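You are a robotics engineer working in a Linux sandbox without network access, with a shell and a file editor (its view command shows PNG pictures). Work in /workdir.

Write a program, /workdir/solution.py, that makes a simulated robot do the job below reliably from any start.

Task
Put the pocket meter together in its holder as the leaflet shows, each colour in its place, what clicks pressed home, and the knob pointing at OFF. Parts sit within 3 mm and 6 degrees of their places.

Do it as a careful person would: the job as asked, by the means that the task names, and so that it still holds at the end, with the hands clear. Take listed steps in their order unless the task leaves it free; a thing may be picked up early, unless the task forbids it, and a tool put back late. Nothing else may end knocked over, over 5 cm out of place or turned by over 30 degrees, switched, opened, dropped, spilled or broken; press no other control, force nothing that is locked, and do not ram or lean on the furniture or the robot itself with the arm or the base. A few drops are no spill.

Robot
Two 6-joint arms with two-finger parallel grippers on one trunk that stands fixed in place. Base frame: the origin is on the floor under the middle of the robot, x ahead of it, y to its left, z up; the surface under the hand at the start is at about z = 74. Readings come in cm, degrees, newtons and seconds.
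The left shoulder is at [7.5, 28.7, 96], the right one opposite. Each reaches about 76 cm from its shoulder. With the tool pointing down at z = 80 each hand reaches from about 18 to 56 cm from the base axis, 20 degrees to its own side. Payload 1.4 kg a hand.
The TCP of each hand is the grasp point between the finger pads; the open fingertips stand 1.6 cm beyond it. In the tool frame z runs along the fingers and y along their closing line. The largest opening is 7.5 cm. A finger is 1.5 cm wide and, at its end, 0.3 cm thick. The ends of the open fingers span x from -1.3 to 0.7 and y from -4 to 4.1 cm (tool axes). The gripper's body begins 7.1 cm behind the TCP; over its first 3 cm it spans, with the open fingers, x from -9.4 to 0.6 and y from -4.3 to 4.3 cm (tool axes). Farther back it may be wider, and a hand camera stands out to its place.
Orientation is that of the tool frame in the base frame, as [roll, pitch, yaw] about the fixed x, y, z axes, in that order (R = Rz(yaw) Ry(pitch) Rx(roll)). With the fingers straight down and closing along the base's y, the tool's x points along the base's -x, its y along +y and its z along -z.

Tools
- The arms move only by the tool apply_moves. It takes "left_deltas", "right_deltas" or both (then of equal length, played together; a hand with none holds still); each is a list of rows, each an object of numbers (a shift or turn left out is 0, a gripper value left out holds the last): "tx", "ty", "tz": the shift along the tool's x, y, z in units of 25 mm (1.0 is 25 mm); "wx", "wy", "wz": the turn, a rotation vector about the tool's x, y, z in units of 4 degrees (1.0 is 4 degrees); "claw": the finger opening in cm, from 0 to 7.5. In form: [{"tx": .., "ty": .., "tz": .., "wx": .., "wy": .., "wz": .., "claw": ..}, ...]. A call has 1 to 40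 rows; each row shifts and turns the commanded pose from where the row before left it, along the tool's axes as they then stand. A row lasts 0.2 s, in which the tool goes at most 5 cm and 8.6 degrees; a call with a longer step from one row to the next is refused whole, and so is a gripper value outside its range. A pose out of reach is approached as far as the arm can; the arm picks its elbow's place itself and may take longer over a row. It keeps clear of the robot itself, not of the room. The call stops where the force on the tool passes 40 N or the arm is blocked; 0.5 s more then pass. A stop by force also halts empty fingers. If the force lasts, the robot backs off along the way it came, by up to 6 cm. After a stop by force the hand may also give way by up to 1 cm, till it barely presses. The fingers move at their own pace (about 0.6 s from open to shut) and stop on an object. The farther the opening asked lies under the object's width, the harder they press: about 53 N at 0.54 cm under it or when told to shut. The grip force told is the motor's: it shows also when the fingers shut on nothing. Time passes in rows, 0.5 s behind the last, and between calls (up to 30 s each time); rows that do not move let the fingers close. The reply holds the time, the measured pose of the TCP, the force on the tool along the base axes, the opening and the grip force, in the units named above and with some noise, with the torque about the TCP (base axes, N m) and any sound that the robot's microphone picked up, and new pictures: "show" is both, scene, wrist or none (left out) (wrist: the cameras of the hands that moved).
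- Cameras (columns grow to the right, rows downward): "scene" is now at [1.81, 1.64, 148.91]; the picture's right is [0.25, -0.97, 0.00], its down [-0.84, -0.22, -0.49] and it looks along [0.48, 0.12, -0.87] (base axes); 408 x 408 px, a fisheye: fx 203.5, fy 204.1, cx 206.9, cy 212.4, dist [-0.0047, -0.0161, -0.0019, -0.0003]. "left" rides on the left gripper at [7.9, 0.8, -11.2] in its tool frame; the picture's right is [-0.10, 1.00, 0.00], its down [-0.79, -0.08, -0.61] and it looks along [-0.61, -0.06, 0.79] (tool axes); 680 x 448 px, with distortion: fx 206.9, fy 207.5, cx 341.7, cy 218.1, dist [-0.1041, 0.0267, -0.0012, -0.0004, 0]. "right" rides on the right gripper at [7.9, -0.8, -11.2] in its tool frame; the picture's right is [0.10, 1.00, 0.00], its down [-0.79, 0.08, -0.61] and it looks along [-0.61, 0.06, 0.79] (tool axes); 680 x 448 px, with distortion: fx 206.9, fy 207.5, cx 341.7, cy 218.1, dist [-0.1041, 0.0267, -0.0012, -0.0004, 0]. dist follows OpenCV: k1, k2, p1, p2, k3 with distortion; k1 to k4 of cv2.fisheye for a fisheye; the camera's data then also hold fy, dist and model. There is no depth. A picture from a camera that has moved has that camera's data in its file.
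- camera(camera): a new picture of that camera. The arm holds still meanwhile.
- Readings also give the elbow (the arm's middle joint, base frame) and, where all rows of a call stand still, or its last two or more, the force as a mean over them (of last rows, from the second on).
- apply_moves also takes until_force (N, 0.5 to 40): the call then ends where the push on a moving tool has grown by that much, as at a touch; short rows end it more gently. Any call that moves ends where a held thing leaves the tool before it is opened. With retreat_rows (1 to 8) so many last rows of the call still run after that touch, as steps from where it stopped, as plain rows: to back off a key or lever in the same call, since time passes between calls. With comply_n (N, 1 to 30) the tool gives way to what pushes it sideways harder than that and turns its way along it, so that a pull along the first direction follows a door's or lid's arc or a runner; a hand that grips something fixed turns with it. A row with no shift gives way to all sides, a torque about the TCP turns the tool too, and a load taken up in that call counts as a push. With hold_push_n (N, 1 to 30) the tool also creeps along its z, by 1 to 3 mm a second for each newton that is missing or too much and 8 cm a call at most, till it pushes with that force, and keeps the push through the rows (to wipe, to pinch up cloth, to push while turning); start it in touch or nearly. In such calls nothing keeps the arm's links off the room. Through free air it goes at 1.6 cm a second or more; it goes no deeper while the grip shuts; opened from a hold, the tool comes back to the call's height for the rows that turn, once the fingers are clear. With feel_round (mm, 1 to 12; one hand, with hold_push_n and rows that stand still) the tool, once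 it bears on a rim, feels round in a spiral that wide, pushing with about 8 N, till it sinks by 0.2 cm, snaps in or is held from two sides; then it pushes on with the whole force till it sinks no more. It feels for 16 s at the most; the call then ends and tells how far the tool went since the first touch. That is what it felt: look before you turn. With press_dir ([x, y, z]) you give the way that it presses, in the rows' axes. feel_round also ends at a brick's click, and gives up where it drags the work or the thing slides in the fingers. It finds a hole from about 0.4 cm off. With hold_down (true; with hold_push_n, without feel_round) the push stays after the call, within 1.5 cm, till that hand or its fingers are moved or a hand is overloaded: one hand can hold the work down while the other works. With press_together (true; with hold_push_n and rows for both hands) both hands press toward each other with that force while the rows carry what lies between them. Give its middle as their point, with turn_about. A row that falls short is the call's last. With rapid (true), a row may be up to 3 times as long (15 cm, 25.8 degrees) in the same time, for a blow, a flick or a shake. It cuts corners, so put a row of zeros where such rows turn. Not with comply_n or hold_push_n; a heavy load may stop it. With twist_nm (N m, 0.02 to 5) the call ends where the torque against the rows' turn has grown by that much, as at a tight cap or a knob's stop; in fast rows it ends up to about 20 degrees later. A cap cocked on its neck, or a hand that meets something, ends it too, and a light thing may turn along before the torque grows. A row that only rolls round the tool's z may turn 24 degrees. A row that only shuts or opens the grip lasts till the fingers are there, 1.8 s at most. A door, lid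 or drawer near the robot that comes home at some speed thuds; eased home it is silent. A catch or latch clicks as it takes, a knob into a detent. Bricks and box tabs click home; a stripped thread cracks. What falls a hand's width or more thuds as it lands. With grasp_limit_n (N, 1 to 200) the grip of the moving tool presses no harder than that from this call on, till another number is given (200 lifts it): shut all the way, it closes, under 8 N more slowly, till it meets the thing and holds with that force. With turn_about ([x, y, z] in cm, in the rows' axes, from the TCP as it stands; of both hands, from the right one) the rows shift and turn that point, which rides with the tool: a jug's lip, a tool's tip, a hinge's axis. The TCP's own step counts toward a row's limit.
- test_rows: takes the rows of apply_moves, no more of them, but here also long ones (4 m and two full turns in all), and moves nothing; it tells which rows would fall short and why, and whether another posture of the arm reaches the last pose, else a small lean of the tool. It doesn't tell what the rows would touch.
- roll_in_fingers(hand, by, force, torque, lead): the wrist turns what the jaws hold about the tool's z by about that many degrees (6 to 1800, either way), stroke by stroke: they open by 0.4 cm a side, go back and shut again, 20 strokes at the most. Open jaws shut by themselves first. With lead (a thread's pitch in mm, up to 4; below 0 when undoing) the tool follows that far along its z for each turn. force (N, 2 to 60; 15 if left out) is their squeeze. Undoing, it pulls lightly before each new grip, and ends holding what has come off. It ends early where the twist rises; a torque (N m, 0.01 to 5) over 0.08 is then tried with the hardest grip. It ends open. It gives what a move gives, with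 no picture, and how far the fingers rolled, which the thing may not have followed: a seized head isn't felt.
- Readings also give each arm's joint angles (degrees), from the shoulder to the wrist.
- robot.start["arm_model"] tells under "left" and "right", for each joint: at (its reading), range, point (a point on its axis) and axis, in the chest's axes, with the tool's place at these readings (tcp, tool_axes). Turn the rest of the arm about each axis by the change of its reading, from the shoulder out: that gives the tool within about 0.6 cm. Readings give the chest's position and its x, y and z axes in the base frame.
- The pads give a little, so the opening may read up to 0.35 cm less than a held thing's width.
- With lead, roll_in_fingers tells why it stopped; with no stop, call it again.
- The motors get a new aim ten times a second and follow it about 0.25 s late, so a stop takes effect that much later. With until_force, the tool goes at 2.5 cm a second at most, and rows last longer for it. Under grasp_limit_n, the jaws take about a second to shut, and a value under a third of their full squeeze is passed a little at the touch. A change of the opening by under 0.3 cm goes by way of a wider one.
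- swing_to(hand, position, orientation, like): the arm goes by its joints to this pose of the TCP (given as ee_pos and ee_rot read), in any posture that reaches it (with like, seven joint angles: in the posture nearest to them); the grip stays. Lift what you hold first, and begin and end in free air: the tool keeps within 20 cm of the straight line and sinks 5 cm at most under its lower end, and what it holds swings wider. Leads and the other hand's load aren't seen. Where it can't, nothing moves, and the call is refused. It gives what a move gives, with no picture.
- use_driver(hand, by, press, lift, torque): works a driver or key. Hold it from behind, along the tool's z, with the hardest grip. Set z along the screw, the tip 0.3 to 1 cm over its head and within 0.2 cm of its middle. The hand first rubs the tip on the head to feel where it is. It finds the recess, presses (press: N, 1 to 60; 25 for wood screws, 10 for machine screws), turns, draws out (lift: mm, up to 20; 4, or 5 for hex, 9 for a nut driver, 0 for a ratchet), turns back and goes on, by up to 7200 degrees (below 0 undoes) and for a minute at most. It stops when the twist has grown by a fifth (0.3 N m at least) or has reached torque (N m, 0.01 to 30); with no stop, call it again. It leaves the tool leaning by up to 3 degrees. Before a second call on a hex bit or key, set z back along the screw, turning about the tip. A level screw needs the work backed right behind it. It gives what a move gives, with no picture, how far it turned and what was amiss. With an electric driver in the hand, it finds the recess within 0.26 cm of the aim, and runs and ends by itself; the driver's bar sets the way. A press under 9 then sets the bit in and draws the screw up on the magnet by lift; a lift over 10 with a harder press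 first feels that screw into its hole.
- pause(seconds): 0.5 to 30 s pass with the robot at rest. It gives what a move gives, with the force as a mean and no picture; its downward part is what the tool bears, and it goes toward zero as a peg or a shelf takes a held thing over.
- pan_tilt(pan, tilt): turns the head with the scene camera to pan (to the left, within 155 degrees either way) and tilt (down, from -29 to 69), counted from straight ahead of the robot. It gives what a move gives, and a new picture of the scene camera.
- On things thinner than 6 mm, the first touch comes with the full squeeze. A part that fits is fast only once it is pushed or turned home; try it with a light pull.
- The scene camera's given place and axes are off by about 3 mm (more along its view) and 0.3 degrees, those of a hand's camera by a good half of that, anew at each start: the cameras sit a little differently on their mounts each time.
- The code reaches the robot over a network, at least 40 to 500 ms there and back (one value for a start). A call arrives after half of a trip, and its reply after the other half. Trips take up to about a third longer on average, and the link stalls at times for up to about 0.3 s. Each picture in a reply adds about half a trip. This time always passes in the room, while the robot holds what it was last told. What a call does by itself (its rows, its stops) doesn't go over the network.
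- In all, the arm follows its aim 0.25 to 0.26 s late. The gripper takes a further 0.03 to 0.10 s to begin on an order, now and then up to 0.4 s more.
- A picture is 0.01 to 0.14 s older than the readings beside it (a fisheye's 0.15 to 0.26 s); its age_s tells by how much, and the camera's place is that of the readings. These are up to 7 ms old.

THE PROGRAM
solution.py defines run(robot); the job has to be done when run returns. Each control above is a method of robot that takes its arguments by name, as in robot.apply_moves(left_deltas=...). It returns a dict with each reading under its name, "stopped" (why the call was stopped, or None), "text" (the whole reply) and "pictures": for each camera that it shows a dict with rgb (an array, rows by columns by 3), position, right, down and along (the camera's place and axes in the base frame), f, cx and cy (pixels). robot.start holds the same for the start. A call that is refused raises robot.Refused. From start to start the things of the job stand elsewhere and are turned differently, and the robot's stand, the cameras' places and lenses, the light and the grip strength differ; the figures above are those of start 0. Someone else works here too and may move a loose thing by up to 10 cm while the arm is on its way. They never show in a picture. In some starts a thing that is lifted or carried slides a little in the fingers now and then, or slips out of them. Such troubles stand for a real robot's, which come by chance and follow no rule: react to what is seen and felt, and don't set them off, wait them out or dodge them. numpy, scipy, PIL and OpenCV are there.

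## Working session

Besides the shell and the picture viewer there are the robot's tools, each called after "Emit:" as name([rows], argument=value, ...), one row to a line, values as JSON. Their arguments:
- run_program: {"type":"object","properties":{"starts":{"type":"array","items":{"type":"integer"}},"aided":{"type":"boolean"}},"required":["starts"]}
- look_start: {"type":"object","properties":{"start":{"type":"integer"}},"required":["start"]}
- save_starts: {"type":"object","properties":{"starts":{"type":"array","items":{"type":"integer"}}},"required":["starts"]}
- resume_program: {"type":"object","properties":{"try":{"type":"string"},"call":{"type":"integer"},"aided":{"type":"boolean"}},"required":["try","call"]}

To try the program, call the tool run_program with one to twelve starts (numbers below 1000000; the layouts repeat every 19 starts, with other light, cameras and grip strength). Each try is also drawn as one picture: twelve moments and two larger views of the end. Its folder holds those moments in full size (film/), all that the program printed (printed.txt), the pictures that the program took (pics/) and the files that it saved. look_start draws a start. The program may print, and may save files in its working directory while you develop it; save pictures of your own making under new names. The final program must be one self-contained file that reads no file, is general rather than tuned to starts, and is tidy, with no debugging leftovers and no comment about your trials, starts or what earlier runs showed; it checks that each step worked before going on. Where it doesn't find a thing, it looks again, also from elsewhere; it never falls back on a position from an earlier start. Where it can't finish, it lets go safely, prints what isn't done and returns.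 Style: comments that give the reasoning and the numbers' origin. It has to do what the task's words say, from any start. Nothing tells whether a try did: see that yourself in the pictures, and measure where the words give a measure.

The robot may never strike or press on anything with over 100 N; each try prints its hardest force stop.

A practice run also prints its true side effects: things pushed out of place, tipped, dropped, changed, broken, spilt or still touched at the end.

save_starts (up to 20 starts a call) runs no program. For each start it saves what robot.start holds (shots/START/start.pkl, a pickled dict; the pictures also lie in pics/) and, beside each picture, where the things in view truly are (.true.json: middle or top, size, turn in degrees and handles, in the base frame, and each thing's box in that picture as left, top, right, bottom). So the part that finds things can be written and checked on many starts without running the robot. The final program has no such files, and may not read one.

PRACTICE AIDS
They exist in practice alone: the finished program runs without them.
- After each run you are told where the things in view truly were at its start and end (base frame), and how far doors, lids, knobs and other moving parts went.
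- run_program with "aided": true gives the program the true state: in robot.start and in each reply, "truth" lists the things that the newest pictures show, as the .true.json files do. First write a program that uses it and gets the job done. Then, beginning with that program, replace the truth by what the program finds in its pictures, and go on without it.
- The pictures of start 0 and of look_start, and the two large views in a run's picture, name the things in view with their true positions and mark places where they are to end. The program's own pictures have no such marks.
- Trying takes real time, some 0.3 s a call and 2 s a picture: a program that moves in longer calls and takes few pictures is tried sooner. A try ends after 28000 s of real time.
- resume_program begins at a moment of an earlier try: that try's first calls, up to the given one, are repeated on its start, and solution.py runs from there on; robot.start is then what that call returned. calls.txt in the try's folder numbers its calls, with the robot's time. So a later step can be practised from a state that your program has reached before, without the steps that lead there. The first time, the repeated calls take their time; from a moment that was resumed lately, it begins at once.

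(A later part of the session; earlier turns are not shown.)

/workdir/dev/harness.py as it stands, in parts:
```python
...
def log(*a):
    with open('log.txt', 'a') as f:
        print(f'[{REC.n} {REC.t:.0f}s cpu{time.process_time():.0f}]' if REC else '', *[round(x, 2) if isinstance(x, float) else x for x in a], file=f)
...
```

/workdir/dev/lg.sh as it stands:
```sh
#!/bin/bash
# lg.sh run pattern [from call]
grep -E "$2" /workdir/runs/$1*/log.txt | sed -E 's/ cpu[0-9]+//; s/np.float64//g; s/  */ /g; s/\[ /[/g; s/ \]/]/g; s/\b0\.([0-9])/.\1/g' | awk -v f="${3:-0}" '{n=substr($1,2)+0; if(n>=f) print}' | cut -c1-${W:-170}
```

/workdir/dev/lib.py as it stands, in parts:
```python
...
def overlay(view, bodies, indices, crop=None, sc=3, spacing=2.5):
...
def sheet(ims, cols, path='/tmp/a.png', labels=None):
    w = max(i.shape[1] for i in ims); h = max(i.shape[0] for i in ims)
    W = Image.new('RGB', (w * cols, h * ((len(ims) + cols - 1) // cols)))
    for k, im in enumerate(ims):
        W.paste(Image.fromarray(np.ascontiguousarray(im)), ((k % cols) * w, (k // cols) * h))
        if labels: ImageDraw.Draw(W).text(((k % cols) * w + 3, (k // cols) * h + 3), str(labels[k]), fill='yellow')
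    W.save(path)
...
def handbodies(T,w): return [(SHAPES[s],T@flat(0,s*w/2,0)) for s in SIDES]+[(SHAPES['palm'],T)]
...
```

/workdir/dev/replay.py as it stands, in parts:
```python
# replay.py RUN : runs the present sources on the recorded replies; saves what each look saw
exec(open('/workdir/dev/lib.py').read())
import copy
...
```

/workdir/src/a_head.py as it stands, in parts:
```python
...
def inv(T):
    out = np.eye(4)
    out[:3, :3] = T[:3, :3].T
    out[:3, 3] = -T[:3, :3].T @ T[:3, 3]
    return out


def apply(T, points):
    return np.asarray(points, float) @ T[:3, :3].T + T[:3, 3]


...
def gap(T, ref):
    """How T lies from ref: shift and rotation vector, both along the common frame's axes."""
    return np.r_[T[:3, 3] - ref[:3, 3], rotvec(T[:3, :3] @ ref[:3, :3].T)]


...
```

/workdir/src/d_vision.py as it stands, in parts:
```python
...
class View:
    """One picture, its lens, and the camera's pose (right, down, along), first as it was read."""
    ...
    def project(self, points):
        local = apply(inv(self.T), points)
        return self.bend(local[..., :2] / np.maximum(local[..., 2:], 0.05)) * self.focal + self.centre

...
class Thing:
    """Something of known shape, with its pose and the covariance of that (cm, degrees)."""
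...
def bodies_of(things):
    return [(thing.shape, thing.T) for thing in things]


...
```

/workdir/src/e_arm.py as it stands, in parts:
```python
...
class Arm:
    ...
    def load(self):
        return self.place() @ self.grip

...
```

Emit:
run_program(starts=[232,243,241,228,235,229])

```text
start 232: the program ran to its end; ended at 853 s after 457 calls; force stops 1, the hardest at 40 N; side effects: none; picture: runs/033_start232/film.png
truly, at the start (base frame, cm): meter board middle [41.2, 22.3, 77.1], turned -87.0 degrees; display block middle [42.6, -11.9, 75.5], turned 36.0 degrees; switch rotor middle [32.5, 1.1, 75.5], turned -14.0 degrees; block battery middle [41.8, -0.7, 75.6], turned -90.0 degrees; white fuse middle [25.4, -3.3, 75.9], turned -90.0 degrees; orange fuse middle [25.4, 0.7, 75.9], turned -90.0 degrees; white button middle [28.1, -7.2, 75.5], turned 160.0 degrees; black button middle [22.9, -10.5, 75.5], turned -32.0 degrees; meter front shell middle [40.8, 31.0, 75.7], turned -87.0 degrees; range knob middle [35.7, -8.3, 75.9], turned 35.0 degrees; black socket collar middle [37.8, -4.3, 75.3], turned -3.0 degrees; red socket collar middle [34.0, -4.5, 75.3], turned 77.0 degrees; parts board middle [33.6, -5.4, 75.0], turned -90.0 degrees; meter back shell middle [38.5, 13.0, 75.8], turned -90.0 degrees; parts board middle [41.0, 26.8, 74.9], turned -87.0 degrees; folded grey t-shirt middle [36.9, -33.7, 76.9], turned -89.0 degrees
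truly, at the end (base frame, cm): meter board middle [38.5, 12.9, 77.9], turned -90.0 degrees; display block middle [42.6, 12.9, 77.5], turned 90.0 degrees; switch rotor middle [39.0, 12.9, 77.5], turned 16.0 degrees; white button middle [45.1, 14.2, 78.3], turned -154.0 degrees; black button middle [45.1, 11.6, 78.3], turned 30.0 degrees; meter front shell middle [38.5, 13.0, 77.7], turned -90.0 degrees; range knob middle [35.6, -8.3, 75.9], turned 35.0 degrees; black socket collar middle [37.8, -4.3, 75.3], turned -3.0 degrees; red socket collar middle [34.0, -4.5, 75.3], turned 77.0 degrees; remote control middle [24.5, -55.5, 74.8], turned -88.0 degrees; folded grey t-shirt middle [36.9, -33.7, 76.9], turned -89.0 degrees; mended tuner middle [40.3, -55.0, 74.9], turned -2.0 degrees; folded grey t-shirt middle [37.6, -33.4, 74.9], turned -91.0 degrees; parts board middle [41.0, 26.8, 74.9], turned -87.0 degrees; battery pack middle [50.7, -58.0, 74.8], turned -94.0 degrees; green plug middle [50.7, 69.4, 74.6], turned 90.0 degrees
Stopped at knob: it would not go home.
Not in place: front shell, knob, black collar, red collar.

start 243: the program ran to its end; ended at 619 s after 355 calls; force stops 0; side effects: none; picture: runs/033_start243/film.png
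truly, at the start (base frame, cm): meter board middle [38.6, 24.6, 77.1], turned -107.0 degrees; display block middle [39.9, -10.4, 75.5], turned -154.0 degrees; switch rotor middle [49.0, -5.6, 75.5], turned -95.0 degrees; block battery middle [48.0, 4.6, 75.6], turned 41.0 degrees; white fuse middle [32.7, -2.4, 75.9], turned -81.0 degrees; orange fuse middle [32.0, 1.5, 75.9], turned -81.0 degrees; white button middle [35.2, -4.6, 75.5], turned 64.0 degrees; black button middle [50.5, -1.0, 75.5], turned 140.0 degrees; meter front shell middle [41.1, 32.9, 75.7], turned -107.0 degrees; range knob middle [40.2, -4.7, 75.9], turned 145.0 degrees; black socket collar middle [36.3, 0.0, 75.3], turned 20.0 degrees; red socket collar middle [44.8, -1.9, 75.3], turned -52.0 degrees; remote control middle [34.5, -55.5, 74.8], turned -88.0 degrees; folded grey t-shirt middle [46.9, -33.7, 76.9], turned -89.0 degrees; folded grey t-shirt middle [47.6, -33.4, 74.9], turned -91.0 degrees; parts board middle [39.9, 28.9, 74.9], turned -107.0 degrees
truly, at the end (base frame, cm): meter board middle [48.4, 13.0, 77.9], turned -90.0 degrees; display block middle [52.6, 13.0, 77.5], turned -90.0 degrees; white button middle [55.0, 14.3, 78.3], turned 95.0 degrees; black button middle [55.0, 11.7, 78.3], turned 157.0 degrees; meter front shell middle [48.5, 13.0, 77.7], turned -90.0 degrees; range knob middle [49.1, 13.0, 79.0], turned -90.0 degrees; black socket collar middle [41.9, 14.3, 79.1], turned 36.0 degrees; red socket collar middle [41.9, 11.7, 79.1], turned -35.0 degrees; remote control middle [34.5, -55.5, 74.8], turned -88.0 degrees; parts board middle [39.9, 28.9, 74.9], turned -107.0 degrees; folded grey t-shirt middle [46.9, -33.7, 76.9], turned -89.0 degrees;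 folded grey t-shirt middle [47.6, -33.4, 74.9], turned -91.0 degrees; mended tuner middle [50.4, -55.0, 74.9], turned -2.0 degrees; battery pack middle [60.7, -58.0, 74.8], turned -94.0 degrees
The meter is together, with the knob at OFF.

start 241: the program ran to its end; ended at 699 s after 340 calls; force stops 0; side effects: none; picture: runs/033_start241/film.png
truly, at the start (base frame, cm): meter board middle [42.8, 22.5, 77.1], turned -118.0 degrees; display block middle [58.8, -8.8, 75.5], turned -138.0 degrees; switch rotor middle [45.9, 1.1, 75.5], turned -32.0 degrees; block battery middle [57.5, -2.6, 75.6], turned -100.0 degrees; white fuse middle [41.0, -4.7, 75.9], turned -89.0 degrees; orange fuse middle [40.9, -0.7, 75.9], turned -89.0 degrees; white button middle [40.9, -10.3, 75.5], turned 140.0 degrees; black button middle [45.3, -5.1, 75.5], turned 59.0 degrees; meter front shell middle [47.0, 30.1, 75.7], turned -118.0 degrees; range knob middle [52.6, -2.2, 75.9], turned 1.0 degrees; black socket collar middle [53.0, -6.1, 75.3], turned 138.0 degrees; red socket collar middle [44.8, -9.6, 75.3], turned 95.0 degrees; parts board middle [45.0, 26.4, 74.9], turned -118.0 degrees; meter back shell middle [48.5, 8.0, 75.8], turned -90.0 degrees; parts board middle [49.2, -6.5, 75.0], turned -89.0 degrees; folded grey t-shirt middle [46.9, -38.7, 76.9], turned -89.0 degrees
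truly, at the end (base frame, cm): meter board middle [48.5, 8.0, 77.9], turned -90.0 degrees; display block middle [52.7, 8.0, 77.5], turned -90.0 degrees; white button middle [55.1, 9.3, 78.3], turned 169.0 degrees; black button middle [55.1, 6.7, 78.3], turned 77.0 degrees; meter front shell middle [48.5, 8.0, 77.7], turned -90.0 degrees; range knob middle [49.1, 8.0, 79.0], turned -90.0 degrees; black socket collar middle [41.9, 9.3, 79.1], turned 153.0 degrees; red socket collar middle [41.9, 6.7, 79.1], turned 127.0 degrees; remote control middle [34.5, -60.5, 74.8], turned -88.0 degrees; folded grey t-shirt middle [46.9, -38.7, 76.9], turned -89.0 degrees; folded grey t-shirt middle [47.6, -38.4, 74.9], turned -91.0 degrees; mended tuner middle [50.3, -60.0, 74.9], turned -2.0 degrees; parts board middle [45.0, 26.4, 74.9], turned -118.0 degrees
The meter is together, with the knob at OFF.

start 228: the program ran to its end; ended at 596 s after 287 calls; force stops 0; side effects: none; picture: runs/033_start228/film.png
truly, at the start (base frame, cm): meter board middle [52.6, 20.1, 77.1], turned -84.0 degrees; display block middle [54.9, -2.5, 75.5], turned 58.0 degrees; switch rotor middle [48.6, -9.7, 75.5], turned -81.0 degrees; block battery middle [44.7, -3.9, 75.6], turned -67.0 degrees; white fuse middle [39.8, -8.0, 75.9], turned -87.0 degrees; orange fuse middle [39.6, -4.0, 75.9], turned -87.0 degrees; white button middle [37.3, -10.8, 75.5], turned -28.0 degrees; black button middle [42.1, -10.2, 75.5], turned -180.0 degrees; meter front shell middle [51.6, 28.8, 75.7], turned -84.0 degrees; range knob middle [50.5, -14.8, 76.0], turned -87.0 degrees; red socket collar middle [54.2, -16.9, 75.3], turned -162.0 degrees; meter back shell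 middle [48.5, 8.0, 75.8], turned -90.0 degrees; remote control middle [34.5, -60.5, 74.8], turned -88.0 degrees; folded grey t-shirt middle [46.9, -38.7, 76.9], turned -89.0 degrees; parts board middle [52.1, 24.6, 74.9], turned -84.0 degrees; folded grey t-shirt middle [47.6, -38.4, 74.9], turned -91.0 degrees
truly, at the end (base frame, cm): meter board middle [48.5, 8.0, 77.9], turned -90.0 degrees; display block middle [52.7, 8.1, 77.5], turned 90.0 degrees; switch rotor middle [49.1, 8.0, 77.5], turned -66.0 degrees; white button middle [55.1, 9.4, 78.3], turned 3.0 degrees; black button middle [55.1, 6.8, 78.3], turned -151.0 degrees; meter front shell middle [48.5, 8.0, 77.7], turned -90.0 degrees; range knob middle [49.1, 8.0, 79.0], turned -90.0 degrees; black socket collar middle [41.9, 9.4, 79.1], turned 178.0 degrees; red socket collar middle [41.9, 6.8, 79.1], turned -118.0 degrees; remote control middle [34.5, -60.5, 74.8], turned -88.0 degrees; folded grey t-shirt middle [46.9, -38.7, 76.9], turned -89.0 degrees; folded grey t-shirt middle [47.6, -38.4, 74.9], turned -91.0 degrees; mended tuner middle [50.4, -60.0, 74.9], turned -2.0 degrees; parts board middle [52.1, 24.6, 74.9], turned -84.0 degrees
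The meter is together, with the knob at OFF.

start 235: the program ran to its end; ended at 797 s after 379 calls; force stops 0; side effects: none; picture: runs/033_start235/film.png
truly, at the start (base frame, cm): meter board middle [47.5, 15.8, 77.1], turned -80.0 degrees; display block middle [50.7, -14.9, 75.5], turned -21.0 degrees; switch rotor middle [38.2, -12.4, 75.5], turned 29.0 degrees; block battery middle [49.5, -7.2, 75.6], turned -87.0 degrees; white fuse middle [33.3, -10.8, 75.9], turned -87.0 degrees; orange fuse middle [33.1, -6.8, 75.9], turned -87.0 degrees; white button middle [39.7, -20.2, 75.5], turned 15.0 degrees; black button middle [32.2, -18.9, 75.5], turned -72.0 degrees; meter front shell middle [45.9, 24.4, 75.7], turned -80.0 degrees; range knob middle [43.8, -17.8, 76.0], turned -87.0 degrees; black socket collar middle [37.8, -6.9, 75.3], turned 2.0 degrees; red socket collar middle [44.7, -14.0, 75.3], turned -120.0 degrees; parts board middle [41.6, -12.4, 75.0], turned -87.0 degrees; meter back shell middle [48.5, 3.0, 75.8], turned -90.0 degrees; parts board middle [46.7, 20.2, 74.9], turned -80.0 degrees; folded grey t-shirt middle [46.9, -43.7, 76.9], turned -89.0 degrees
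truly, at the end (base frame, cm): meter board middle [48.5, 3.0, 77.9], turned -90.0 degrees; display block middle [52.7, 3.0, 77.5], turned -90.0 degrees; white button middle [55.0, 4.3, 78.3], turned 31.0 degrees; black button middle [55.1, 1.7, 78.3], turned -41.0 degrees; meter front shell middle [48.5, 3.0, 77.7], turned -90.0 degrees; range knob middle [49.1, 3.0, 79.0], turned -90.0 degrees; black socket collar middle [41.9, 4.3, 79.1], turned 17.0 degrees; red socket collar middle [41.9, 1.7, 79.1], turned -88.0 degrees; folded grey t-shirt middle [46.9, -43.7, 76.9], turned -89.0 degrees; remote control middle [34.5, -65.5, 74.8], turned -88.0 degrees; folded grey t-shirt middle [47.6, -43.4, 74.9], turned -91.0 degrees; mended tuner middle [50.3, -65.0, 74.9], turned -2.0 degrees; parts board middle [46.7, 20.2, 74.9], turned -80.0 degrees
The meter is together, with the knob at OFF.

start 229: the program ran to its end; ended at 744 s after 374 calls; force stops 0; side effects: none; picture: runs/033_start229/film.png
truly, at the start (base frame, cm): meter board middle [34.3, 15.0, 77.1], turned -107.0 degrees; display block middle [45.8, -17.9, 75.5], turned -96.0 degrees; switch rotor middle [36.4, -8.2, 75.5], turned -29.0 degrees; block battery middle [47.9, -8.1, 75.6], turned 68.0 degrees; white fuse middle [30.1, -9.8, 75.9], turned -96.0 degrees; orange fuse middle [30.5, -5.8, 75.9], turned -96.0 degrees; white button middle [40.6, -14.7, 75.5], turned 62.0 degrees; black button middle [26.3, -19.4, 75.5], turned 36.0 degrees; meter front shell middle [36.9, 23.3, 75.7], turned -107.0 degrees; range knob middle [32.5, -18.0, 75.9], turned -45.0 degrees; black socket collar middle [37.3, -14.1, 75.3], turned -175.0 degrees; red socket collar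 middle [28.0, -16.3, 75.3], turned 21.0 degrees; parts board middle [38.1, -12.6, 75.0], turned -96.0 degrees; meter back shell middle [43.5, 3.0, 75.8], turned -90.0 degrees; parts board middle [35.7, 19.3, 74.9], turned -107.0 degrees; folded grey t-shirt middle [41.9, -43.7, 76.9], turned -89.0 degrees
truly, at the end (base frame, cm): meter board middle [43.4, 3.0, 77.9], turned -90.0 degrees; display block middle [47.6, 3.0, 77.5], turned -90.0 degrees; white button middle [50.0, 4.3, 78.3], turned 77.0 degrees; black button middle [50.0, 1.7, 78.3], turned 69.0 degrees; meter front shell middle [43.5, 3.0, 77.7], turned -90.0 degrees; range knob middle [44.1, 3.0, 79.0], turned -90.0 degrees; black socket collar middle [36.9, 4.3, 79.1], turned -162.0 degrees; red socket collar middle [36.9, 1.7, 79.1], turned 34.0 degrees; folded grey t-shirt middle [41.9, -43.7, 76.9], turned -89.0 degrees; folded grey t-shirt middle [42.6, -43.4, 74.9], turned -91.0 degrees; remote control middle [29.5, -65.5, 74.8], turned -88.0 degrees; mended tuner middle [45.3, -65.0, 74.9], turned -2.0 degrees; parts board middle [35.7, 19.3, 74.9], turned -107.0 degrees; battery pack middle [55.7, -68.0, 74.8], turned -94.0 degrees
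The meter is together, with the knob at OFF.
```

```bash
cd /workdir; W=190 dev/lg.sh 033_start232 'PLAN|press|SEAT|  in |height|BACK|RESTORE|CAME|INTERR|shut|review|SLID' 225 | head -60
```

```text
[226 433s] in [-.12 .01 .42 .45 .08 -.44] [-3.0, .4, 6.7] 5.93 False
[227 434s] press7 [-.13 .04 .37 .52 .1 -.33] [-.4, .0, 12.7] 5.93 False
[228 434s] height .47
[229 440s] press12 [-.15 .06 .33 .55 1.76 -.24] [-1.2, 1.0, 17.5] 5.93 False
[230 442s] press17 [-.17 .08 .23 .6 1.79 -.25] [-.2, .6, 22.6] 5.93 False
[231 444s] press22 [-.37 .18 -.01 .76 2.11 -.26] [-.5, .6, 24.7] 5.97 False
[235 448s] review seated white button .22 .0 [0. 0. 0. 0. 0. 0.]
[235 448s] SEAT front shell False .71 442 [-.17 -.05 .29 -.19 .93 .06] .83 [-.22 -.08 .39 -1.67 1.83 .1]
[235 448s] NOT SEATED front shell
[235 448s] PLAN front shell True ('left', (.4), 'yaw', 0, 0, 'lean', 8, 1.0, 0, array([38.3, 13. , 77.2]))
[238 452s] review seated white button .28 .31 [.02 -.02 .07 .08 .11 -0.]
[240 457s] review seated white button .25 .0 [0. 0. 0. 0. 0. 0.]
[240 457s] review seated black button .49 .93 [-.03 .03 -.16 -.2 -.1 -0.]
[243 466s] shut 5.95 6.0 22.8
[244 466s] review seated white button .19 .36 [.04 .02 .23 -.14 .58 -0.]
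[245 468s] press7 [-.27 .05 .32 -1.29 2.01 .14] [-.4, -.1, 12.3] 5.95 False
[246 470s] press12 [-.27 .08 .28 -1.19 2.01 .15] [-.8, .8, 17.6] 5.95 False
[247 472s] press17 [-.28 .12 .26 -1.09 2.01 .16] [.7, .0, 21.5] 5.95 False
[248 473s] press22 [-.08 .14 -.64 -.99 1.51 .1] [.3, .2, 2.1] 5.97 True
[252 478s] review seated white button .23 .59 [-.05 .05 -.25 -.36 -.25 -0.]
[252 478s] review seated black button .21 .96 [-.05 .05 -.28 -.64 -.17 0.]
[252 478s] review seated display .02 .0 [0. 0. 0. -0. -0. 0.]
[252 478s] SEAT front shell True .74 409 [.03 .11 -.17 -.1 -.1 .16] .85 [-0. .05 -.35 -1.69 1.01 .04]
[252 478s] RESTORE front shell [-0. .08 -.31 -.7 .89 .04]
[252 478s] PLAN front shell True ('left', (1.4), 'yaw', 0, 0, 'lean', 8, 1.0, 0, array([38.6, 13.2, 76.5]))
[257 487s] review seated white button .37 .71 [-.04 -.05 -.1 .14 -1.1 0.]
[257 487s] review seated display .0 .0 [0. 0. 0. -0. -0. 0.]
[259 493s] review seated display .17 .57 [.04 -.03 .18 -.74 .78 1.14]
[262 501s] shut 5.94 6.0 23.5
[263 501s] review seated black button .47 .56 [.03 .06 .08 -.22 .42 -0.]
[264 504s] press7 [-.07 .21 -.37 -.76 1.26 .09] [-.7, .6, 7.1] 5.94 False
[265 506s] press12 [-.09 .24 -.41 -.65 1.28 .2] [.8, -.7, 14.5] 5.94 False
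[266 507s] press17 [-.1 .24 -.44 -.66 1.32 .2] [.7, .0, 19.8] 5.94 False
[267 509s] press22 [-.32 .36 -.58 -.48 1.61 .19] [1.3, -.9, 23.8] 5.94 False
[271 514s] review seated display .2 .0 [0. 0. 0. -0. -0. -0.]
[271 514s] SEAT front shell False .74 430 [.01 .11 -.18 -.17 .08 .18] .85 [-.02 .05 -.34 -1.62 1.02 .07]
[271 514s] NOT SEATED front shell
[271 514s] PLAN front shell True ('left', (1.4), 'yaw', 0, 0, 'lean', 8, 1.0, 0, array([38.5, 13.1, 76.5]))
[274 518s] review seated display .49 .0 [0. 0. 0. -0. 0. -0.]
[276 523s] review seated display .26 .48 [.04 .01 .1 1. 2.31 -.13]
[279 531s] shut 5.99 6.0 23.4
[280 531s] review seated display .17 .43 [.05 -.01 .15 .49 2. -.15]
[281 536s] press7 [-.07 .2 -.37 -.88 1.16 .09] [.2, .1, 9.3] 5.99 False
[282 538s] press12 [-.09 .22 -.41 -.84 1.21 .09] [1.1, .5, 13.8] 5.99 False
[283 540s] press17 [-.12 .23 -.43 -.81 1.25 .09] [1.6, .9, 19.5] 5.99 False
[284 542s] press22 [-.13 .27 -.48 -.69 1.29 .1] [-2.2, 1.0, 23.9] 5.99 False
[288 546s] review seated display .34 .46 [.01 -.03 -.03 -.49 1.65 .44]
[288 546s] SEAT front shell False .7 428 [-.01 .1 -.19 -.06 -.01 .23] .81 [-.03 .03 -.35 -1.52 .95 .09]
[288 546s] NOT SEATED front shell
[288 546s] PLAN front shell True ('left', (1.4), 'yaw', 0, 0, 'lean', 8, 1.0, 0, array([38.5, 13.1, 76.4]))
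[291 550s] review seated display .47 .49 [.02 -.02 .05 -.14 -.02 -.25]
[293 555s] review seated display .37 .41 [.05 -.03 .1 -.92 2.91 -.21]
[297 565s] shut 5.99 6.0 23.1
[298 565s] review seated display .31 .37 [-0. .01 .11 .24 -2.46 -.24]
[299 569s] press7 [-.09 .16 -.39 -1.02 1.07 .12] [-1.4, .8, 7.7] 5.99 False
[300 571s] press12 [-.11 .18 -.42 -.95 1.13 .12] [.0, .4, 13.8] 5.99 False
[301 573s] press17 [-.12 .22 -.45 -.87 1.12 .13] [1.4, .7, 19.1] 5.99 False
[302 575s] press22 [-.22 .27 -.53 -.78 1.28 .03] [1.1, .3, 24.2] 5.99 False
[306 579s] review seated display .43 .5 [-0. -.05 -.05 -.34 .67 .73]
[306 579s] SEAT front shell False .66 426 [-.01 .08 -.18 .02 -.26 .26] .79 [-.04 .01 -.37 -1.35 .79 .11]
```

```bash
cd /workdir && export OMP_NUM_THREADS=1 OPENBLAS_NUM_THREADS=1; python dev/odd.py 033 | cut -c1-170 | grep -v start232 | head -70
```

```text
== 228
   white button@105 l16 SLID118:.47>.73[-.03 0. -.11 .03 .08 .02] in(-1.4) p7(-3.7)*
== 229
   knob@279 r16 SLID293:.42>.53[.03 -.01 .08 -.04 -1.63 .1] in(0.8) p7(-0.6) h1.6 p12(-2.1)
   knob@312 l8 p7(-3.2)*
== 232
   front shell@212 l8 in(4.2) p7(3.7) h4.7 p12(3.3) p17(2.3) p22(-0.1) <NOT SEATED front shell>
   front shell@235 l8 p7(3.2) p12(2.8) p17(2.6) <STOPPED stopped in row 2 (left hand): the force on the tool passed its> p22(-6.4)* <RESTORE front shell [-0. .08 -.31 -.7
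   front shell@252 l8 p7(-3.7) p12(-4.1) p17(-4.4) p22(-5.8) <NOT SEATED front shell>
   front shell@271 l8 p7(-3.7) p12(-4.1) p17(-4.3) p22(-4.8) <NOT SEATED front shell>
   front shell@288 l8 p7(-3.9) p12(-4.2) p17(-4.5) p22(-5.3) <NOT SEATED front shell>
   front shell@306 l8 p7(-3.9) p12(-4.2) p17(-4.3) p22(-4.7) <NOT SEATED front shell>
   front shell@322 l8 p7(-4.2) p12(-4.5) p17(-4.6) p22(-4.9) <NOT SEATED front shell>
   front shell@338 l8 p7(-4.0) p12(-4.3) p17(-4.5) p22(-4.9) <NOT SEATED front shell>
   front shell@354 l8 p7(-4.1) p12(-4.4) p17(-4.7) p22(-5.0) <NOT SEATED front shell>
   front shell@371 l8 p7(-3.9) p12(-4.3) p17(-4.7) p22(-5.6) <NOT SEATED front shell>
   front shell@387 l8 p7(-4.0) p12(-4.4) p17(-4.5) p22(-5.8) <NOT SEATED front shell>
   front shell@405 l8 p7(-3.8) p12(-4.1) p17(-4.5) p22(-4.9) <NOT SEATED front shell>
   front shell@421 l8 p7(-3.8) p12(-4.1) p17(-4.3) p22(-4.7) <NOT SEATED front shell>
   front shell@440 l8 p7(-3.8) p12(-4.2) p17(-4.4) p22(-5.0) <NOT SEATED front shell>
== 235
   battery@18 r16 find21:display merit .26 score .35 250 [51.34 -14.52 74.8] in(3.8) p7(-1.9)*
   white fuse@69 r30 in(1.4) p7(0.4) h2.4 p12(-2.1) p17(-5.3) p22(-8.2)
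   white fuse@101 l24 p7(-1.6) p12(-2.4) p17(-3.5) p22(-6.1)
   white button@149 r36 find154:white button merit .25 score .15 41 [50.22 -16.77 74.79] SLID161:.41>.68[-.05 -0. -.07 .03 .03 .04] in(-1.9)*
   rotor@202 l24 in(-0.9) h-0.0 find242:display merit .32 score .57 188 [51.22 -14.79 74.78]
   front shell@267 l16 SLID283:.15>.91[.09 -0. .64 -.04 -2.39 -.03] in(-0.4)*
== 241
   white fuse@73 l30 SLID85:.5>.62[-.07 0. -.12 -.46 .15 -.82] in(1.9) p7(-2.0)*
   black button@143 l24 in(3.3) in(-1.7)*
== 243
   battery@16 l8 find22:battery merit .66 score .81 243 [48.76 1.73 74.8]
   orange fuse@108 l16 in(3.7) p7(2.5) h4.1 in(3.4) p7(2.8) h4.2 in(2.9) p7(-0.6)*
   white button@155 l16 SLID168:.18>.51[-.03 -0. -.12 -.03 .01 -.07] in(-1.2)*
```

```bash
cd /workdir && export OMP_NUM_THREADS=1 OPENBLAS_NUM_THREADS=1; W=200 dev/lg.sh 033_start232 'look|load' 214 | head -24; UPTO=275 python dev/replay.py 033_start232; python - <<'E'
exec(open('/workdir/dev/lib.py').read())
L=pickle.load(open('/tmp/looks_033_start232.pkl','rb'))
ims=[]; print([n for n in L if n>215])
for n in (225,235,252,271):
    n=min(L,key=lambda k:abs(k-n))
    d=L[n]; v=View(dict(d['pic'],rgb=d['rgb'])); v.T=d['T']
    th=[Thing(k,T) for k,(T,s) in d['things'].items()]
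    if d['held']: th.append(Thing(d['held'],v.T@inv(d['mount'])@d['grip']))
    b=bodies_of(th)+handbodies(v.T@inv(d['mount']),d['width'])
    names=[t.name for t in th]
    c=v.project(apply(d['things']['holder'][0],(-4,0,3))).astype(int); crop=(c[0]-115,c[1]-90,c[0]+115,c[1]+110)
    ims+=[overlay(v,b,[names.index('front shell'),names.index('holder')],crop,3)]
sheet(ims,2)
E
```

```text
[215 410s] look left doubt 3.77 score .73 off [-.02 -.24 .1 -.64 -.37 -.05] {'tray': (.24, 151)}
[217 413s] look left doubt 2.23 score .76 off [.03 -.05 .02 -.11 -.03 -.01] {'tray': (.16, 95)}
[220 417s] look left doubt 1.25 score .72 off [.03 .02 .03 -.03 -.02 .01] {'tray': (.12, 91)}
[223 424s] look left doubt 3.66 score .67 off [.3 .23 -.32 -1.74 1.1 -.13] {'holder': (.5, 115)}
[223 424s] load .92 [-0. -0. .01 -.01 -.01 0.] .92 [-.01 -0. .02 .08 -.05 -.01] 
[225 427s] look left doubt 1.96 score .56 off [-.03 0. .02 .22 -.14 -.21] {'holder': (.39, 126), 'tray': (.41, 128)}
[225 427s] look left doubt 1.96 score .38 off [-.73 .07 -.1 .33 -0. -.14] {'holder': (.34, 103), 'mat': (.32, 169), 'tray': (.48, 128), 'knob': (.06, 156), 'black collar': (.06, 79), 'red collar': (.0
[225 427s] load .89 [-0. -0. 0. -.02 -.02 0.] .9 [0. -0. 0. -.05 -.03 .01] 
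[228 434s] look left doubt 6.67 score .51 off [-.01 -.09 -.09 -.06 -.35 .05] {'holder': (.3, 141), 'tray': (.4, 125), 'board': (.19, 29)}
[228 434s] look left doubt 6.67 score .65 off [-.13 -.02 -.09 -.18 -.22 .34] {'board': (.16, 24)}
[228 434s] load .81 [.04 0. -.01 .06 1.67 -.07] .83 [.05 -0. -.03 .26 1.91 -.08] 
[235 448s] look left doubt 2.06 score .65 off [-.06 .12 -.1 -.44 .1 .3] {'holder': (.41, 129), 'tray': (.43, 171), 'board': (.37, 21), 'white button': (.22, 38)}
[238 452s] look left doubt 1.38 score .57 off [-.06 -.05 -.02 -.11 .13 -.07] {'holder': (.42, 122), 'tray': (.51, 151), 'board': (.35, 18), 'white button': (.28, 39)}
[238 452s] look left doubt 1.38 score .57 off [-.06 -.05 -.02 -.11 .11 -.06] {'holder': (.42, 125), 'tray': (.51, 151), 'board': (.47, 22), 'white button': (.28, 39)}
[240 457s] look left doubt 1.61 score .58 off [.02 -.03 .05 .06 -.06 -.03] {'holder': (.42, 117), 'tray': (.51, 141), 'board': (.24, 11), 'white button': (.25, 40), 'black button': (.43, 27)}
[240 457s] look left doubt 1.61 score .59 off [.02 -.04 .04 .08 -.09 -.02] {'holder': (.43, 112), 'tray': (.49, 140), 'board': (.51, 14), 'white button': (.25, 40), 'black button': (.49, 29)}
[244 466s] look left doubt 1.25 score .65 off [-.06 -.01 .02 .07 0. .09] {'white button': (.19, 42)}
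[252 478s] look left doubt 1.52 score .6 off [.08 .05 -.05 -.15 -.01 -.01] {'holder': (.35, 187), 'tray': (.48, 156), 'white button': (.23, 48), 'black button': (.21, 31), 'display': (.02, 73)}
[252 478s] look left doubt 1.52 score .59 off [.07 .05 -.05 -.16 -.04 .05] {'holder': (.34, 183), 'tray': (.46, 158), 'white button': (.22, 48), 'black button': (.17, 31), 'display': (.03, 84)}
[257 487s] look left doubt 1.29 score .5 off [.02 .03 -.02 -.15 -0. -.12] {'holder': (.38, 195), 'tray': (.42, 172), 'white button': (.37, 43), 'display': (.0, 63)}
[257 487s] look left doubt 1.29 score .49 off [.01 .02 .07 .22 0. -.01] {'holder': (.36, 198), 'tray': (.25, 170), 'display': (.09, 60)}
[259 493s] look left doubt 1.74 score .57 off [-.08 -.05 .05 .15 .1 .03] {'holder': (.39, 170), 'tray': (.49, 140), 'display': (.17, 60)}
[259 493s] look left doubt 1.74 score .35 off [-.98 -.04 .05 .09 .19 .03] {'holder': (.37, 183), 'tray': (.41, 143), 'black collar': (.1, 79), 'red collar': (.04, 82), 'board': (.01, 32), 'white butto
[263 501s] look left doubt 1.27 score .63 off [-.05 -.1 -.02 .13 -.02 -.07] {'holder': (.45, 133), 'tray': (.54, 118), 'black button': (.47, 28)}
AssertionError((275, 'apply_moves', 'apply_moves'))
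033_start232 86
[217, 220, 223, 225, 228, 235, 238, 240, 244, 252, 257, 259, 263, 271, 274]
```

View /tmp/a.png

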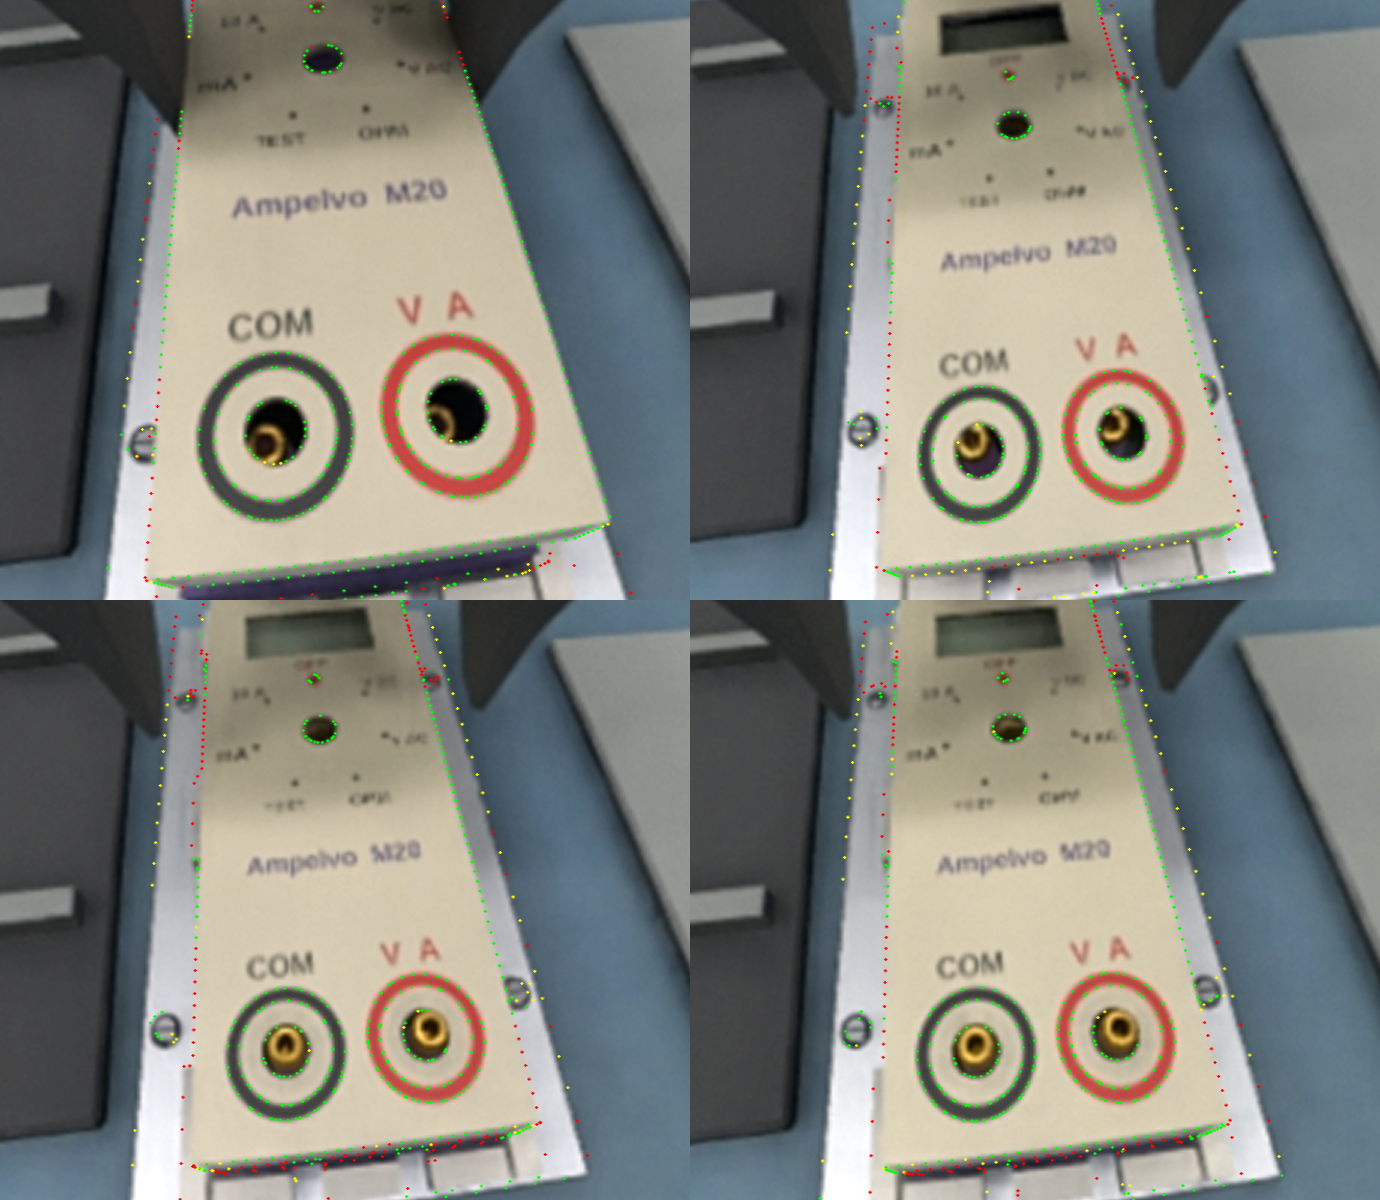

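```bash
cd /workdir && export OMP_NUM_THREADS=1 OPENBLAS_NUM_THREADS=1; grep -h furniture runs/033_start232/log.txt | cut -c1-150; python - <<'E'
exec(open('/workdir/dev/lib.py').read())
L=pickle.load(open('/tmp/looks_033_start232.pkl','rb'))
last=None
for n,d in L.items():
    s=[gap(d['things'][k][0],d['things']['holder'][0])[[0,1,5]].round(2) for k in ('tray','mat')]
    if last is None or max(np.abs(s[0]-last[0]).max(),np.abs(s[1]-last[1]).max())>.06: print(n,d['side'],*s); last=s
ims=[]
for n in (7,217):
    d=L[n]; v=View(dict(d['pic'],rgb=d['rgb'])); v.T=d['T']
    th=[Thing(k,T) for k,(T,s) in d['things'].items()]
    b=bodies_of(th)+handbodies(v.T@inv(d['mount']),d['width'])
    names=[t.name for t in th]
    crop=(110,60,570,390)
    ims+=[overlay(v,b,[names.index('tray'),names.index('holder')],crop,2)]
sheet(ims,1)
E
grep -c "'tray'" runs/033_start232/log.txt; grep "'tray'" runs/033_start232/log.txt | sed -E "s/^\[([0-9]+).*'tray': \(([^)]*)\).*/\1:\2/" | head -40 | tr '\n' ' '
```

```text
[3 5s cpu2] furniture holder 0.67 0.88 [38.56 13.08 74.  ] -0.01
[3 5s cpu2] furniture mat 0.9 0.76 [33.71 -5.21 74.  ] -0.41
[3 5s cpu2] furniture tray 0.6 0.63 [41.15 26.14 74.  ] 1.3
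[3 5s cpu2] furniture leaflet 0.32 0.71 [67.95 17.14 74.  ] 8.56
5 left [ 2.54 12.88  2.61] [ -4.94 -18.44  -0.62]
20 left [ 2.53 12.89  2.62] [ -4.9  -18.41  -0.52]
30 left [ 2.53 12.86  2.7 ] [ -4.9  -18.4   -0.49]
44 left [ 2.53 12.84  2.61] [ -4.91 -18.38  -0.47]
47 left [ 2.53 12.83  2.54] [ -4.92 -18.38  -0.53]
58 left [ 2.53 12.85  2.44] [ -4.95 -18.39  -0.66]
60 left [ 2.53 12.85  2.33] [ -4.94 -18.39  -0.64]
64 left [ 2.53 12.85  2.22] [ -4.94 -18.39  -0.62]
72 left [ 2.53 12.84  2.17] [ -4.93 -18.4   -0.55]
79 left [ 2.53 12.85  2.44] [ -4.93 -18.39  -0.74]
81 left [ 2.53 12.86  2.61] [ -4.93 -18.38  -0.75]
86 left [ 2.54 12.85  2.68] [ -4.94 -18.38  -0.75]
94 left [ 2.55 12.86  2.64] [ -4.92 -18.4   -0.67]
100 left [ 2.53 12.86  2.54] [ -4.93 -18.4   -0.69]
103 left [ 2.53 12.84  2.68] [ -4.92 -18.4   -0.76]
105 left [ 2.54 12.82  2.61] [ -4.93 -18.39  -0.78]
115 left [ 2.54 12.8   2.71] [ -4.92 -18.39  -0.83]
118 left [ 2.54 12.8   2.71] [ -4.92 -18.4   -0.66]
128 left [ 2.53 12.76  2.78] [ -4.92 -18.39  -0.64]
152 left [ 2.52 12.7   2.57] [ -4.93 -18.39  -0.69]
166 left [ 2.52 12.67  2.54] [ -4.92 -18.38  -0.62]
179 left [ 2.52 12.66  2.46] [ -4.93 -18.4   -0.69]
181 left [ 2.52 12.65  1.66] [ -4.93 -18.4   -0.71]
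183 left [ 2.53 12.63  0.87] [ -4.93 -18.39  -0.66]
185 left [ 2.53 12.62  0.58] [ -4.93 -18.39  -0.69]
188 left [ 2.54 12.64  0.26] [ -4.93 -18.36  -0.76]
200 left [ 2.53 12.7   0.12] [ -4.92 -18.35  -0.79]
209 left [ 2.54 12.74  0.22] [ -4.91 -18.35  -0.81]
212 left [ 2.54 12.71  0.32] [ -4.92 -18.36  -0.83]
215 left [ 2.54 12.73  0.4 ] [ -4.92 -18.36  -0.82]
223 left [ 2.54 12.7   0.95] [ -4.91 -18.34  -0.51]
225 left [ 2.54 12.69  1.08] [ -4.95 -18.27  -0.59]
228 left [ 2.54 12.69  1.23] [ -4.96 -18.25  -0.37]
235 left [ 2.54 12.69  1.37] [ -4.97 -18.25  -0.37]
238 left [ 2.54 12.69  1.42] [ -4.98 -18.25  -0.3 ]
240 left [ 2.54 12.67  1.4 ] [ -4.99 -18.24  -0.2 ]
252 left [ 2.53 12.67  1.49] [ -5.   -18.26  -0.23]
257 left [ 2.53 12.69  1.56] [ -5.   -18.27  -0.31]
263 left [ 2.53 12.66  1.5 ] [ -5.01 -18.25  -0.15]
271 left [ 2.53 12.68  1.6 ] [ -5.01 -18.27  -0.2 ]
77
5:0.48, 201 7:0.5, 219 30:0.37, 94 32:0.3, 103 36:0.3, 103 39:0.22, 107 44:0.3, 99 47:0.45, 98 49:0.39, 90 55:0.36, 88 58:0.37, 102 60:0.35, 115 62:0.34, 116 64:0.34, 119 67:0.37, 105 94:0.54, 68 126:0.45, 104 128:0.36, 94 132:0.34, 93 137:0.34, 93 141:0.5, 106 169:0.02, 14 179:0.4, 95 181:0.43, 111 202:0.52, 113 204:0.51, 111 207:0.49, 111 209:0.48, 108 215:0.24, 151 217:0.16, 95 220:0.12, 91 225:0.41, 128 225:0.48, 128 228:0.4, 125 235:0.43, 171 238:0.51, 151 238:0.51, 151 240:0.51, 141 240:0.49, 140 252:0.48, 156 
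```

View /tmp/a.png

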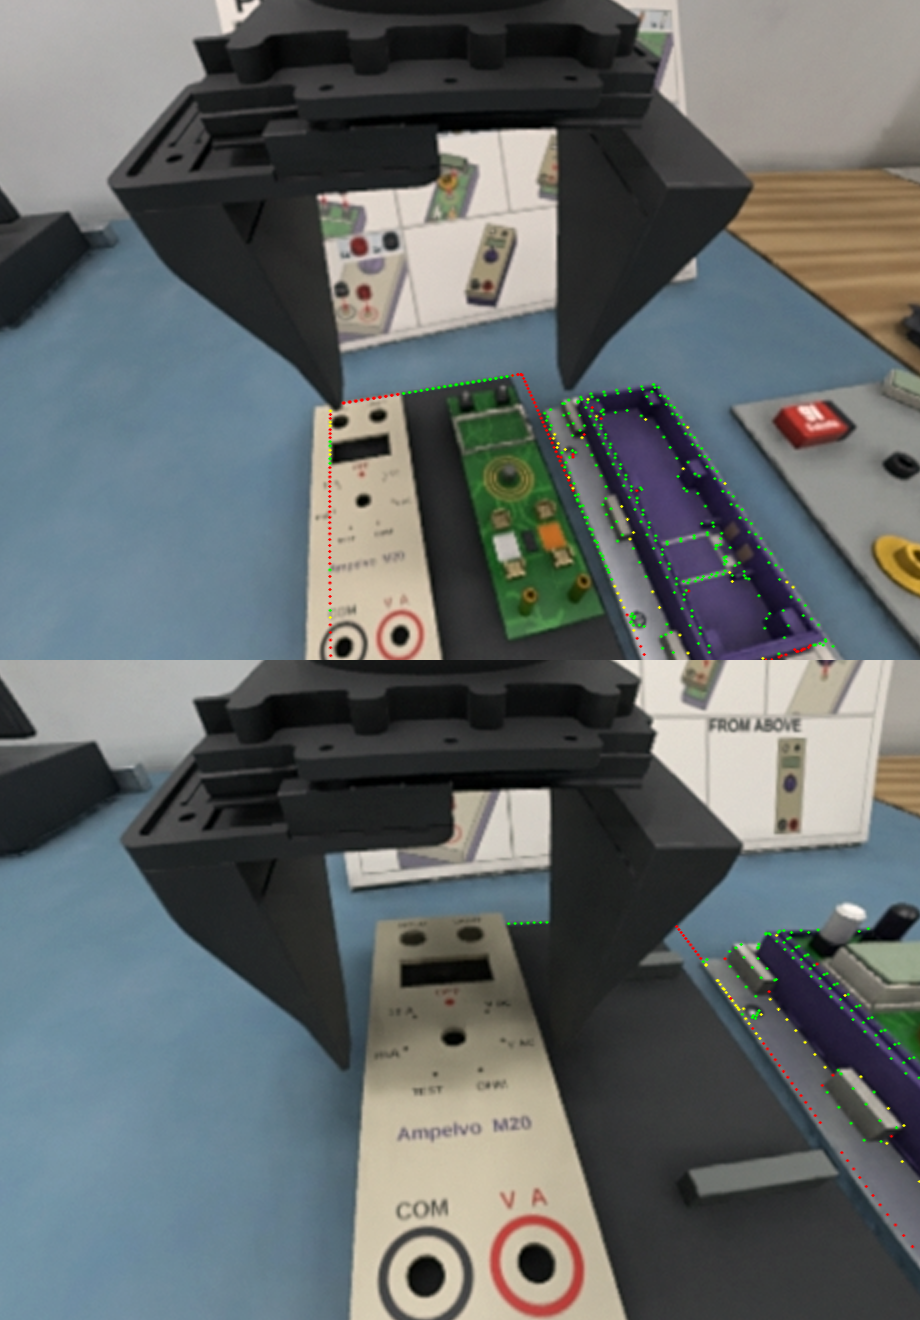

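```bash
cd /workdir && export OMP_NUM_THREADS=1 OPENBLAS_NUM_THREADS=1; python - <<'E'
import glob,re,json,numpy as np
rows=[]
for d in sorted(glob.glob('runs/02[6-9]*')+glob.glob('runs/03*')):
    st=int(d.split('start')[1]); t=open(d+'/log.txt').read()
    tr=[]
    for c in ('scene','left','right'): tr+=json.load(open(f'shots/{st%19}/pics/000_{c}.true.json'))['things']
    hold=[x for x in tr if x['name']=='meter back shell']; pb=sorted([x for x in tr if x['name']=='parts board'],key=lambda x:x['centre'][1])
    f={m[1]:(np.array(m[3].split(),float)[:2],float(m[2]),float(m[4])) for m in re.finditer(r'furniture (\w+) \S+ (\S+) \[(.*?)\] (\S+)',t)}
    if not hold or 'tray' not in f: continue
    h=np.array(hold[0]['centre'][:2])
    e=lambda k,x:(f[k][0]-f['holder'][0]-(np.array(x['centre'][:2])-h)).round(1)
    low=lambda k:len(re.findall(rf"'{k}': \(0\.[0-4]\d?, \d\d\d\)",t))
    rows.append((st%19,d[5:].replace('_start','/'),'tray',e('tray',pb[-1]) if pb[-1]['centre'][1]>h[1] else '?',f['tray'][1],low('tray'),'mat',e('mat',pb[0]) if pb[0]['centre'][1]<h[1] else '?',low('mat'),'holder',low('holder')))
for r in sorted(rows,key=lambda r:r[:2]): print(*r)
E
```

```text
0 032/209 tray ? 0.55 0 mat [ 0.  -0.1] 2 holder 8
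0 033/228 tray ? 0.58 0 mat [-0.1  0. ] 0 holder 0
1 026/172 tray [0.2 0. ] 0.61 3 mat [0.  0.1] 0 holder 0
1 032/210 tray [ 0.2 -0. ] 0.64 0 mat [0.1 0.1] 0 holder 0
1 033/229 tray [0.1 0. ] 0.64 0 mat [0.1 0.1] 0 holder 0
2 026/154 tray [0.  0.2] 0.63 0 mat [-0.  -0.2] 0 holder 0
2 029/173 tray [0.  0.2] 0.6 1 mat [ 0.  -0.1] 0 holder 0
2 030/192 tray [0.  0.2] 0.6 0 mat [ 0.  -0.2] 0 holder 0
3 026/155 tray ? 0.74 0 mat [0.2 0. ] 0 holder 1
3 027/174 tray ? 0.7 0 mat [ 0.1 -0.1] 0 holder 0
3 031/193 tray ? 0.76 0 mat [-0. -0.] 0 holder 0
4 032/213 tray [ 0.1 -0.5] 0.6 19 mat [-0.2 -0. ] 0 holder 0
4 033/232 tray [ 0.1 -0.7] 0.63 37 mat [0.  0.1] 6 holder 82
5 032/214 tray [0.1 0.1] 0.68 0 mat ? 0 holder 2
6 026/158 tray [0.2 0. ] 0.74 0 mat [0.  0.1] 0 holder 0
6 027/177 tray [0.  0.1] 0.74 0 mat [0.1 0. ] 0 holder 0
6 031/196 tray [0.2 0.1] 0.71 0 mat [0. 0.] 0 holder 0
7 027/159 tray [-0.1 -0.1] 0.53 0 mat [-0. -0.] 0 holder 0
7 032/216 tray [0. 0.] 0.52 0 mat [-0.1 -0.1] 0 holder 0
7 033/235 tray [-0. -0.] 0.54 0 mat [-0.  -0.1] 0 holder 0
8 031/198 tray [-0.1  0.1] 0.55 0 mat [-0.1 -0.1] 0 holder 0
9 027/161 tray [0.  0.1] 0.64 0 mat ? 0 holder 4
9 032/218 tray [-0.   0.1] 0.61 0 mat ? 0 holder 4
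10 028/162 tray [ 0.2 -0.1] 0.49 0 mat [0. 0.] 0 holder 0
10 031/200 tray [0.4 0.1] 0.54 0 mat [-0.1 -0.3] 0 holder 0
11 028/163 tray [ 0.1 -0.1] 0.56 50 mat [0.  0.1] 94 holder 82
11 029/182 tray [ 0.1 -0. ] 0.57 0 mat [-0.1 -0.1] 0 holder 0
11 031/201 tray [-0.1 -0.2] 0.52 0 mat [0.2 0.2] 0 holder 0
12 028/164 tray [0.3 0.1] 0.69 0 mat [-0.  -0.2] 0 holder 0
12 029/183 tray [0.3 0.1] 0.64 0 mat [-0.   0.1] 0 holder 0
13 032/222 tray [0.1 0. ] 0.79 0 mat ? 4 holder 0
13 033/241 tray [0.1 0.1] 0.81 0 mat ? 1 holder 0
14 028/166 tray [ 0.1 -0.1] 0.56 0 mat [-0.1 -0.2] 0 holder 0
14 029/185 tray [ 0.  -0.1] 0.56 0 mat [ 0.1 -0.1] 0 holder 3
14 030/204 tray [ 0.  -0.1] 0.58 0 mat [ 0.  -0.1] 0 holder 2
15 030/186 tray [ 0.1 -0. ] 0.78 0 mat [-0.  0.] 0 holder 0
15 031/205 tray [ 0.1 -0. ] 0.74 0 mat [-0.1  0. ] 0 holder 1
15 032/224 tray [0. 0.] 0.78 0 mat [-0.  0.] 0 holder 1
15 033/243 tray [0. 0.] 0.74 0 mat [ 0. -0.] 0 holder 1
16 030/187 tray [0.2 0.2] 0.64 0 mat [-0.1 -0.2] 0 holder 0
18 030/189 tray [0.1 0.1] 0.7 2 mat [-0.  -0.1] 0 holder 0
```

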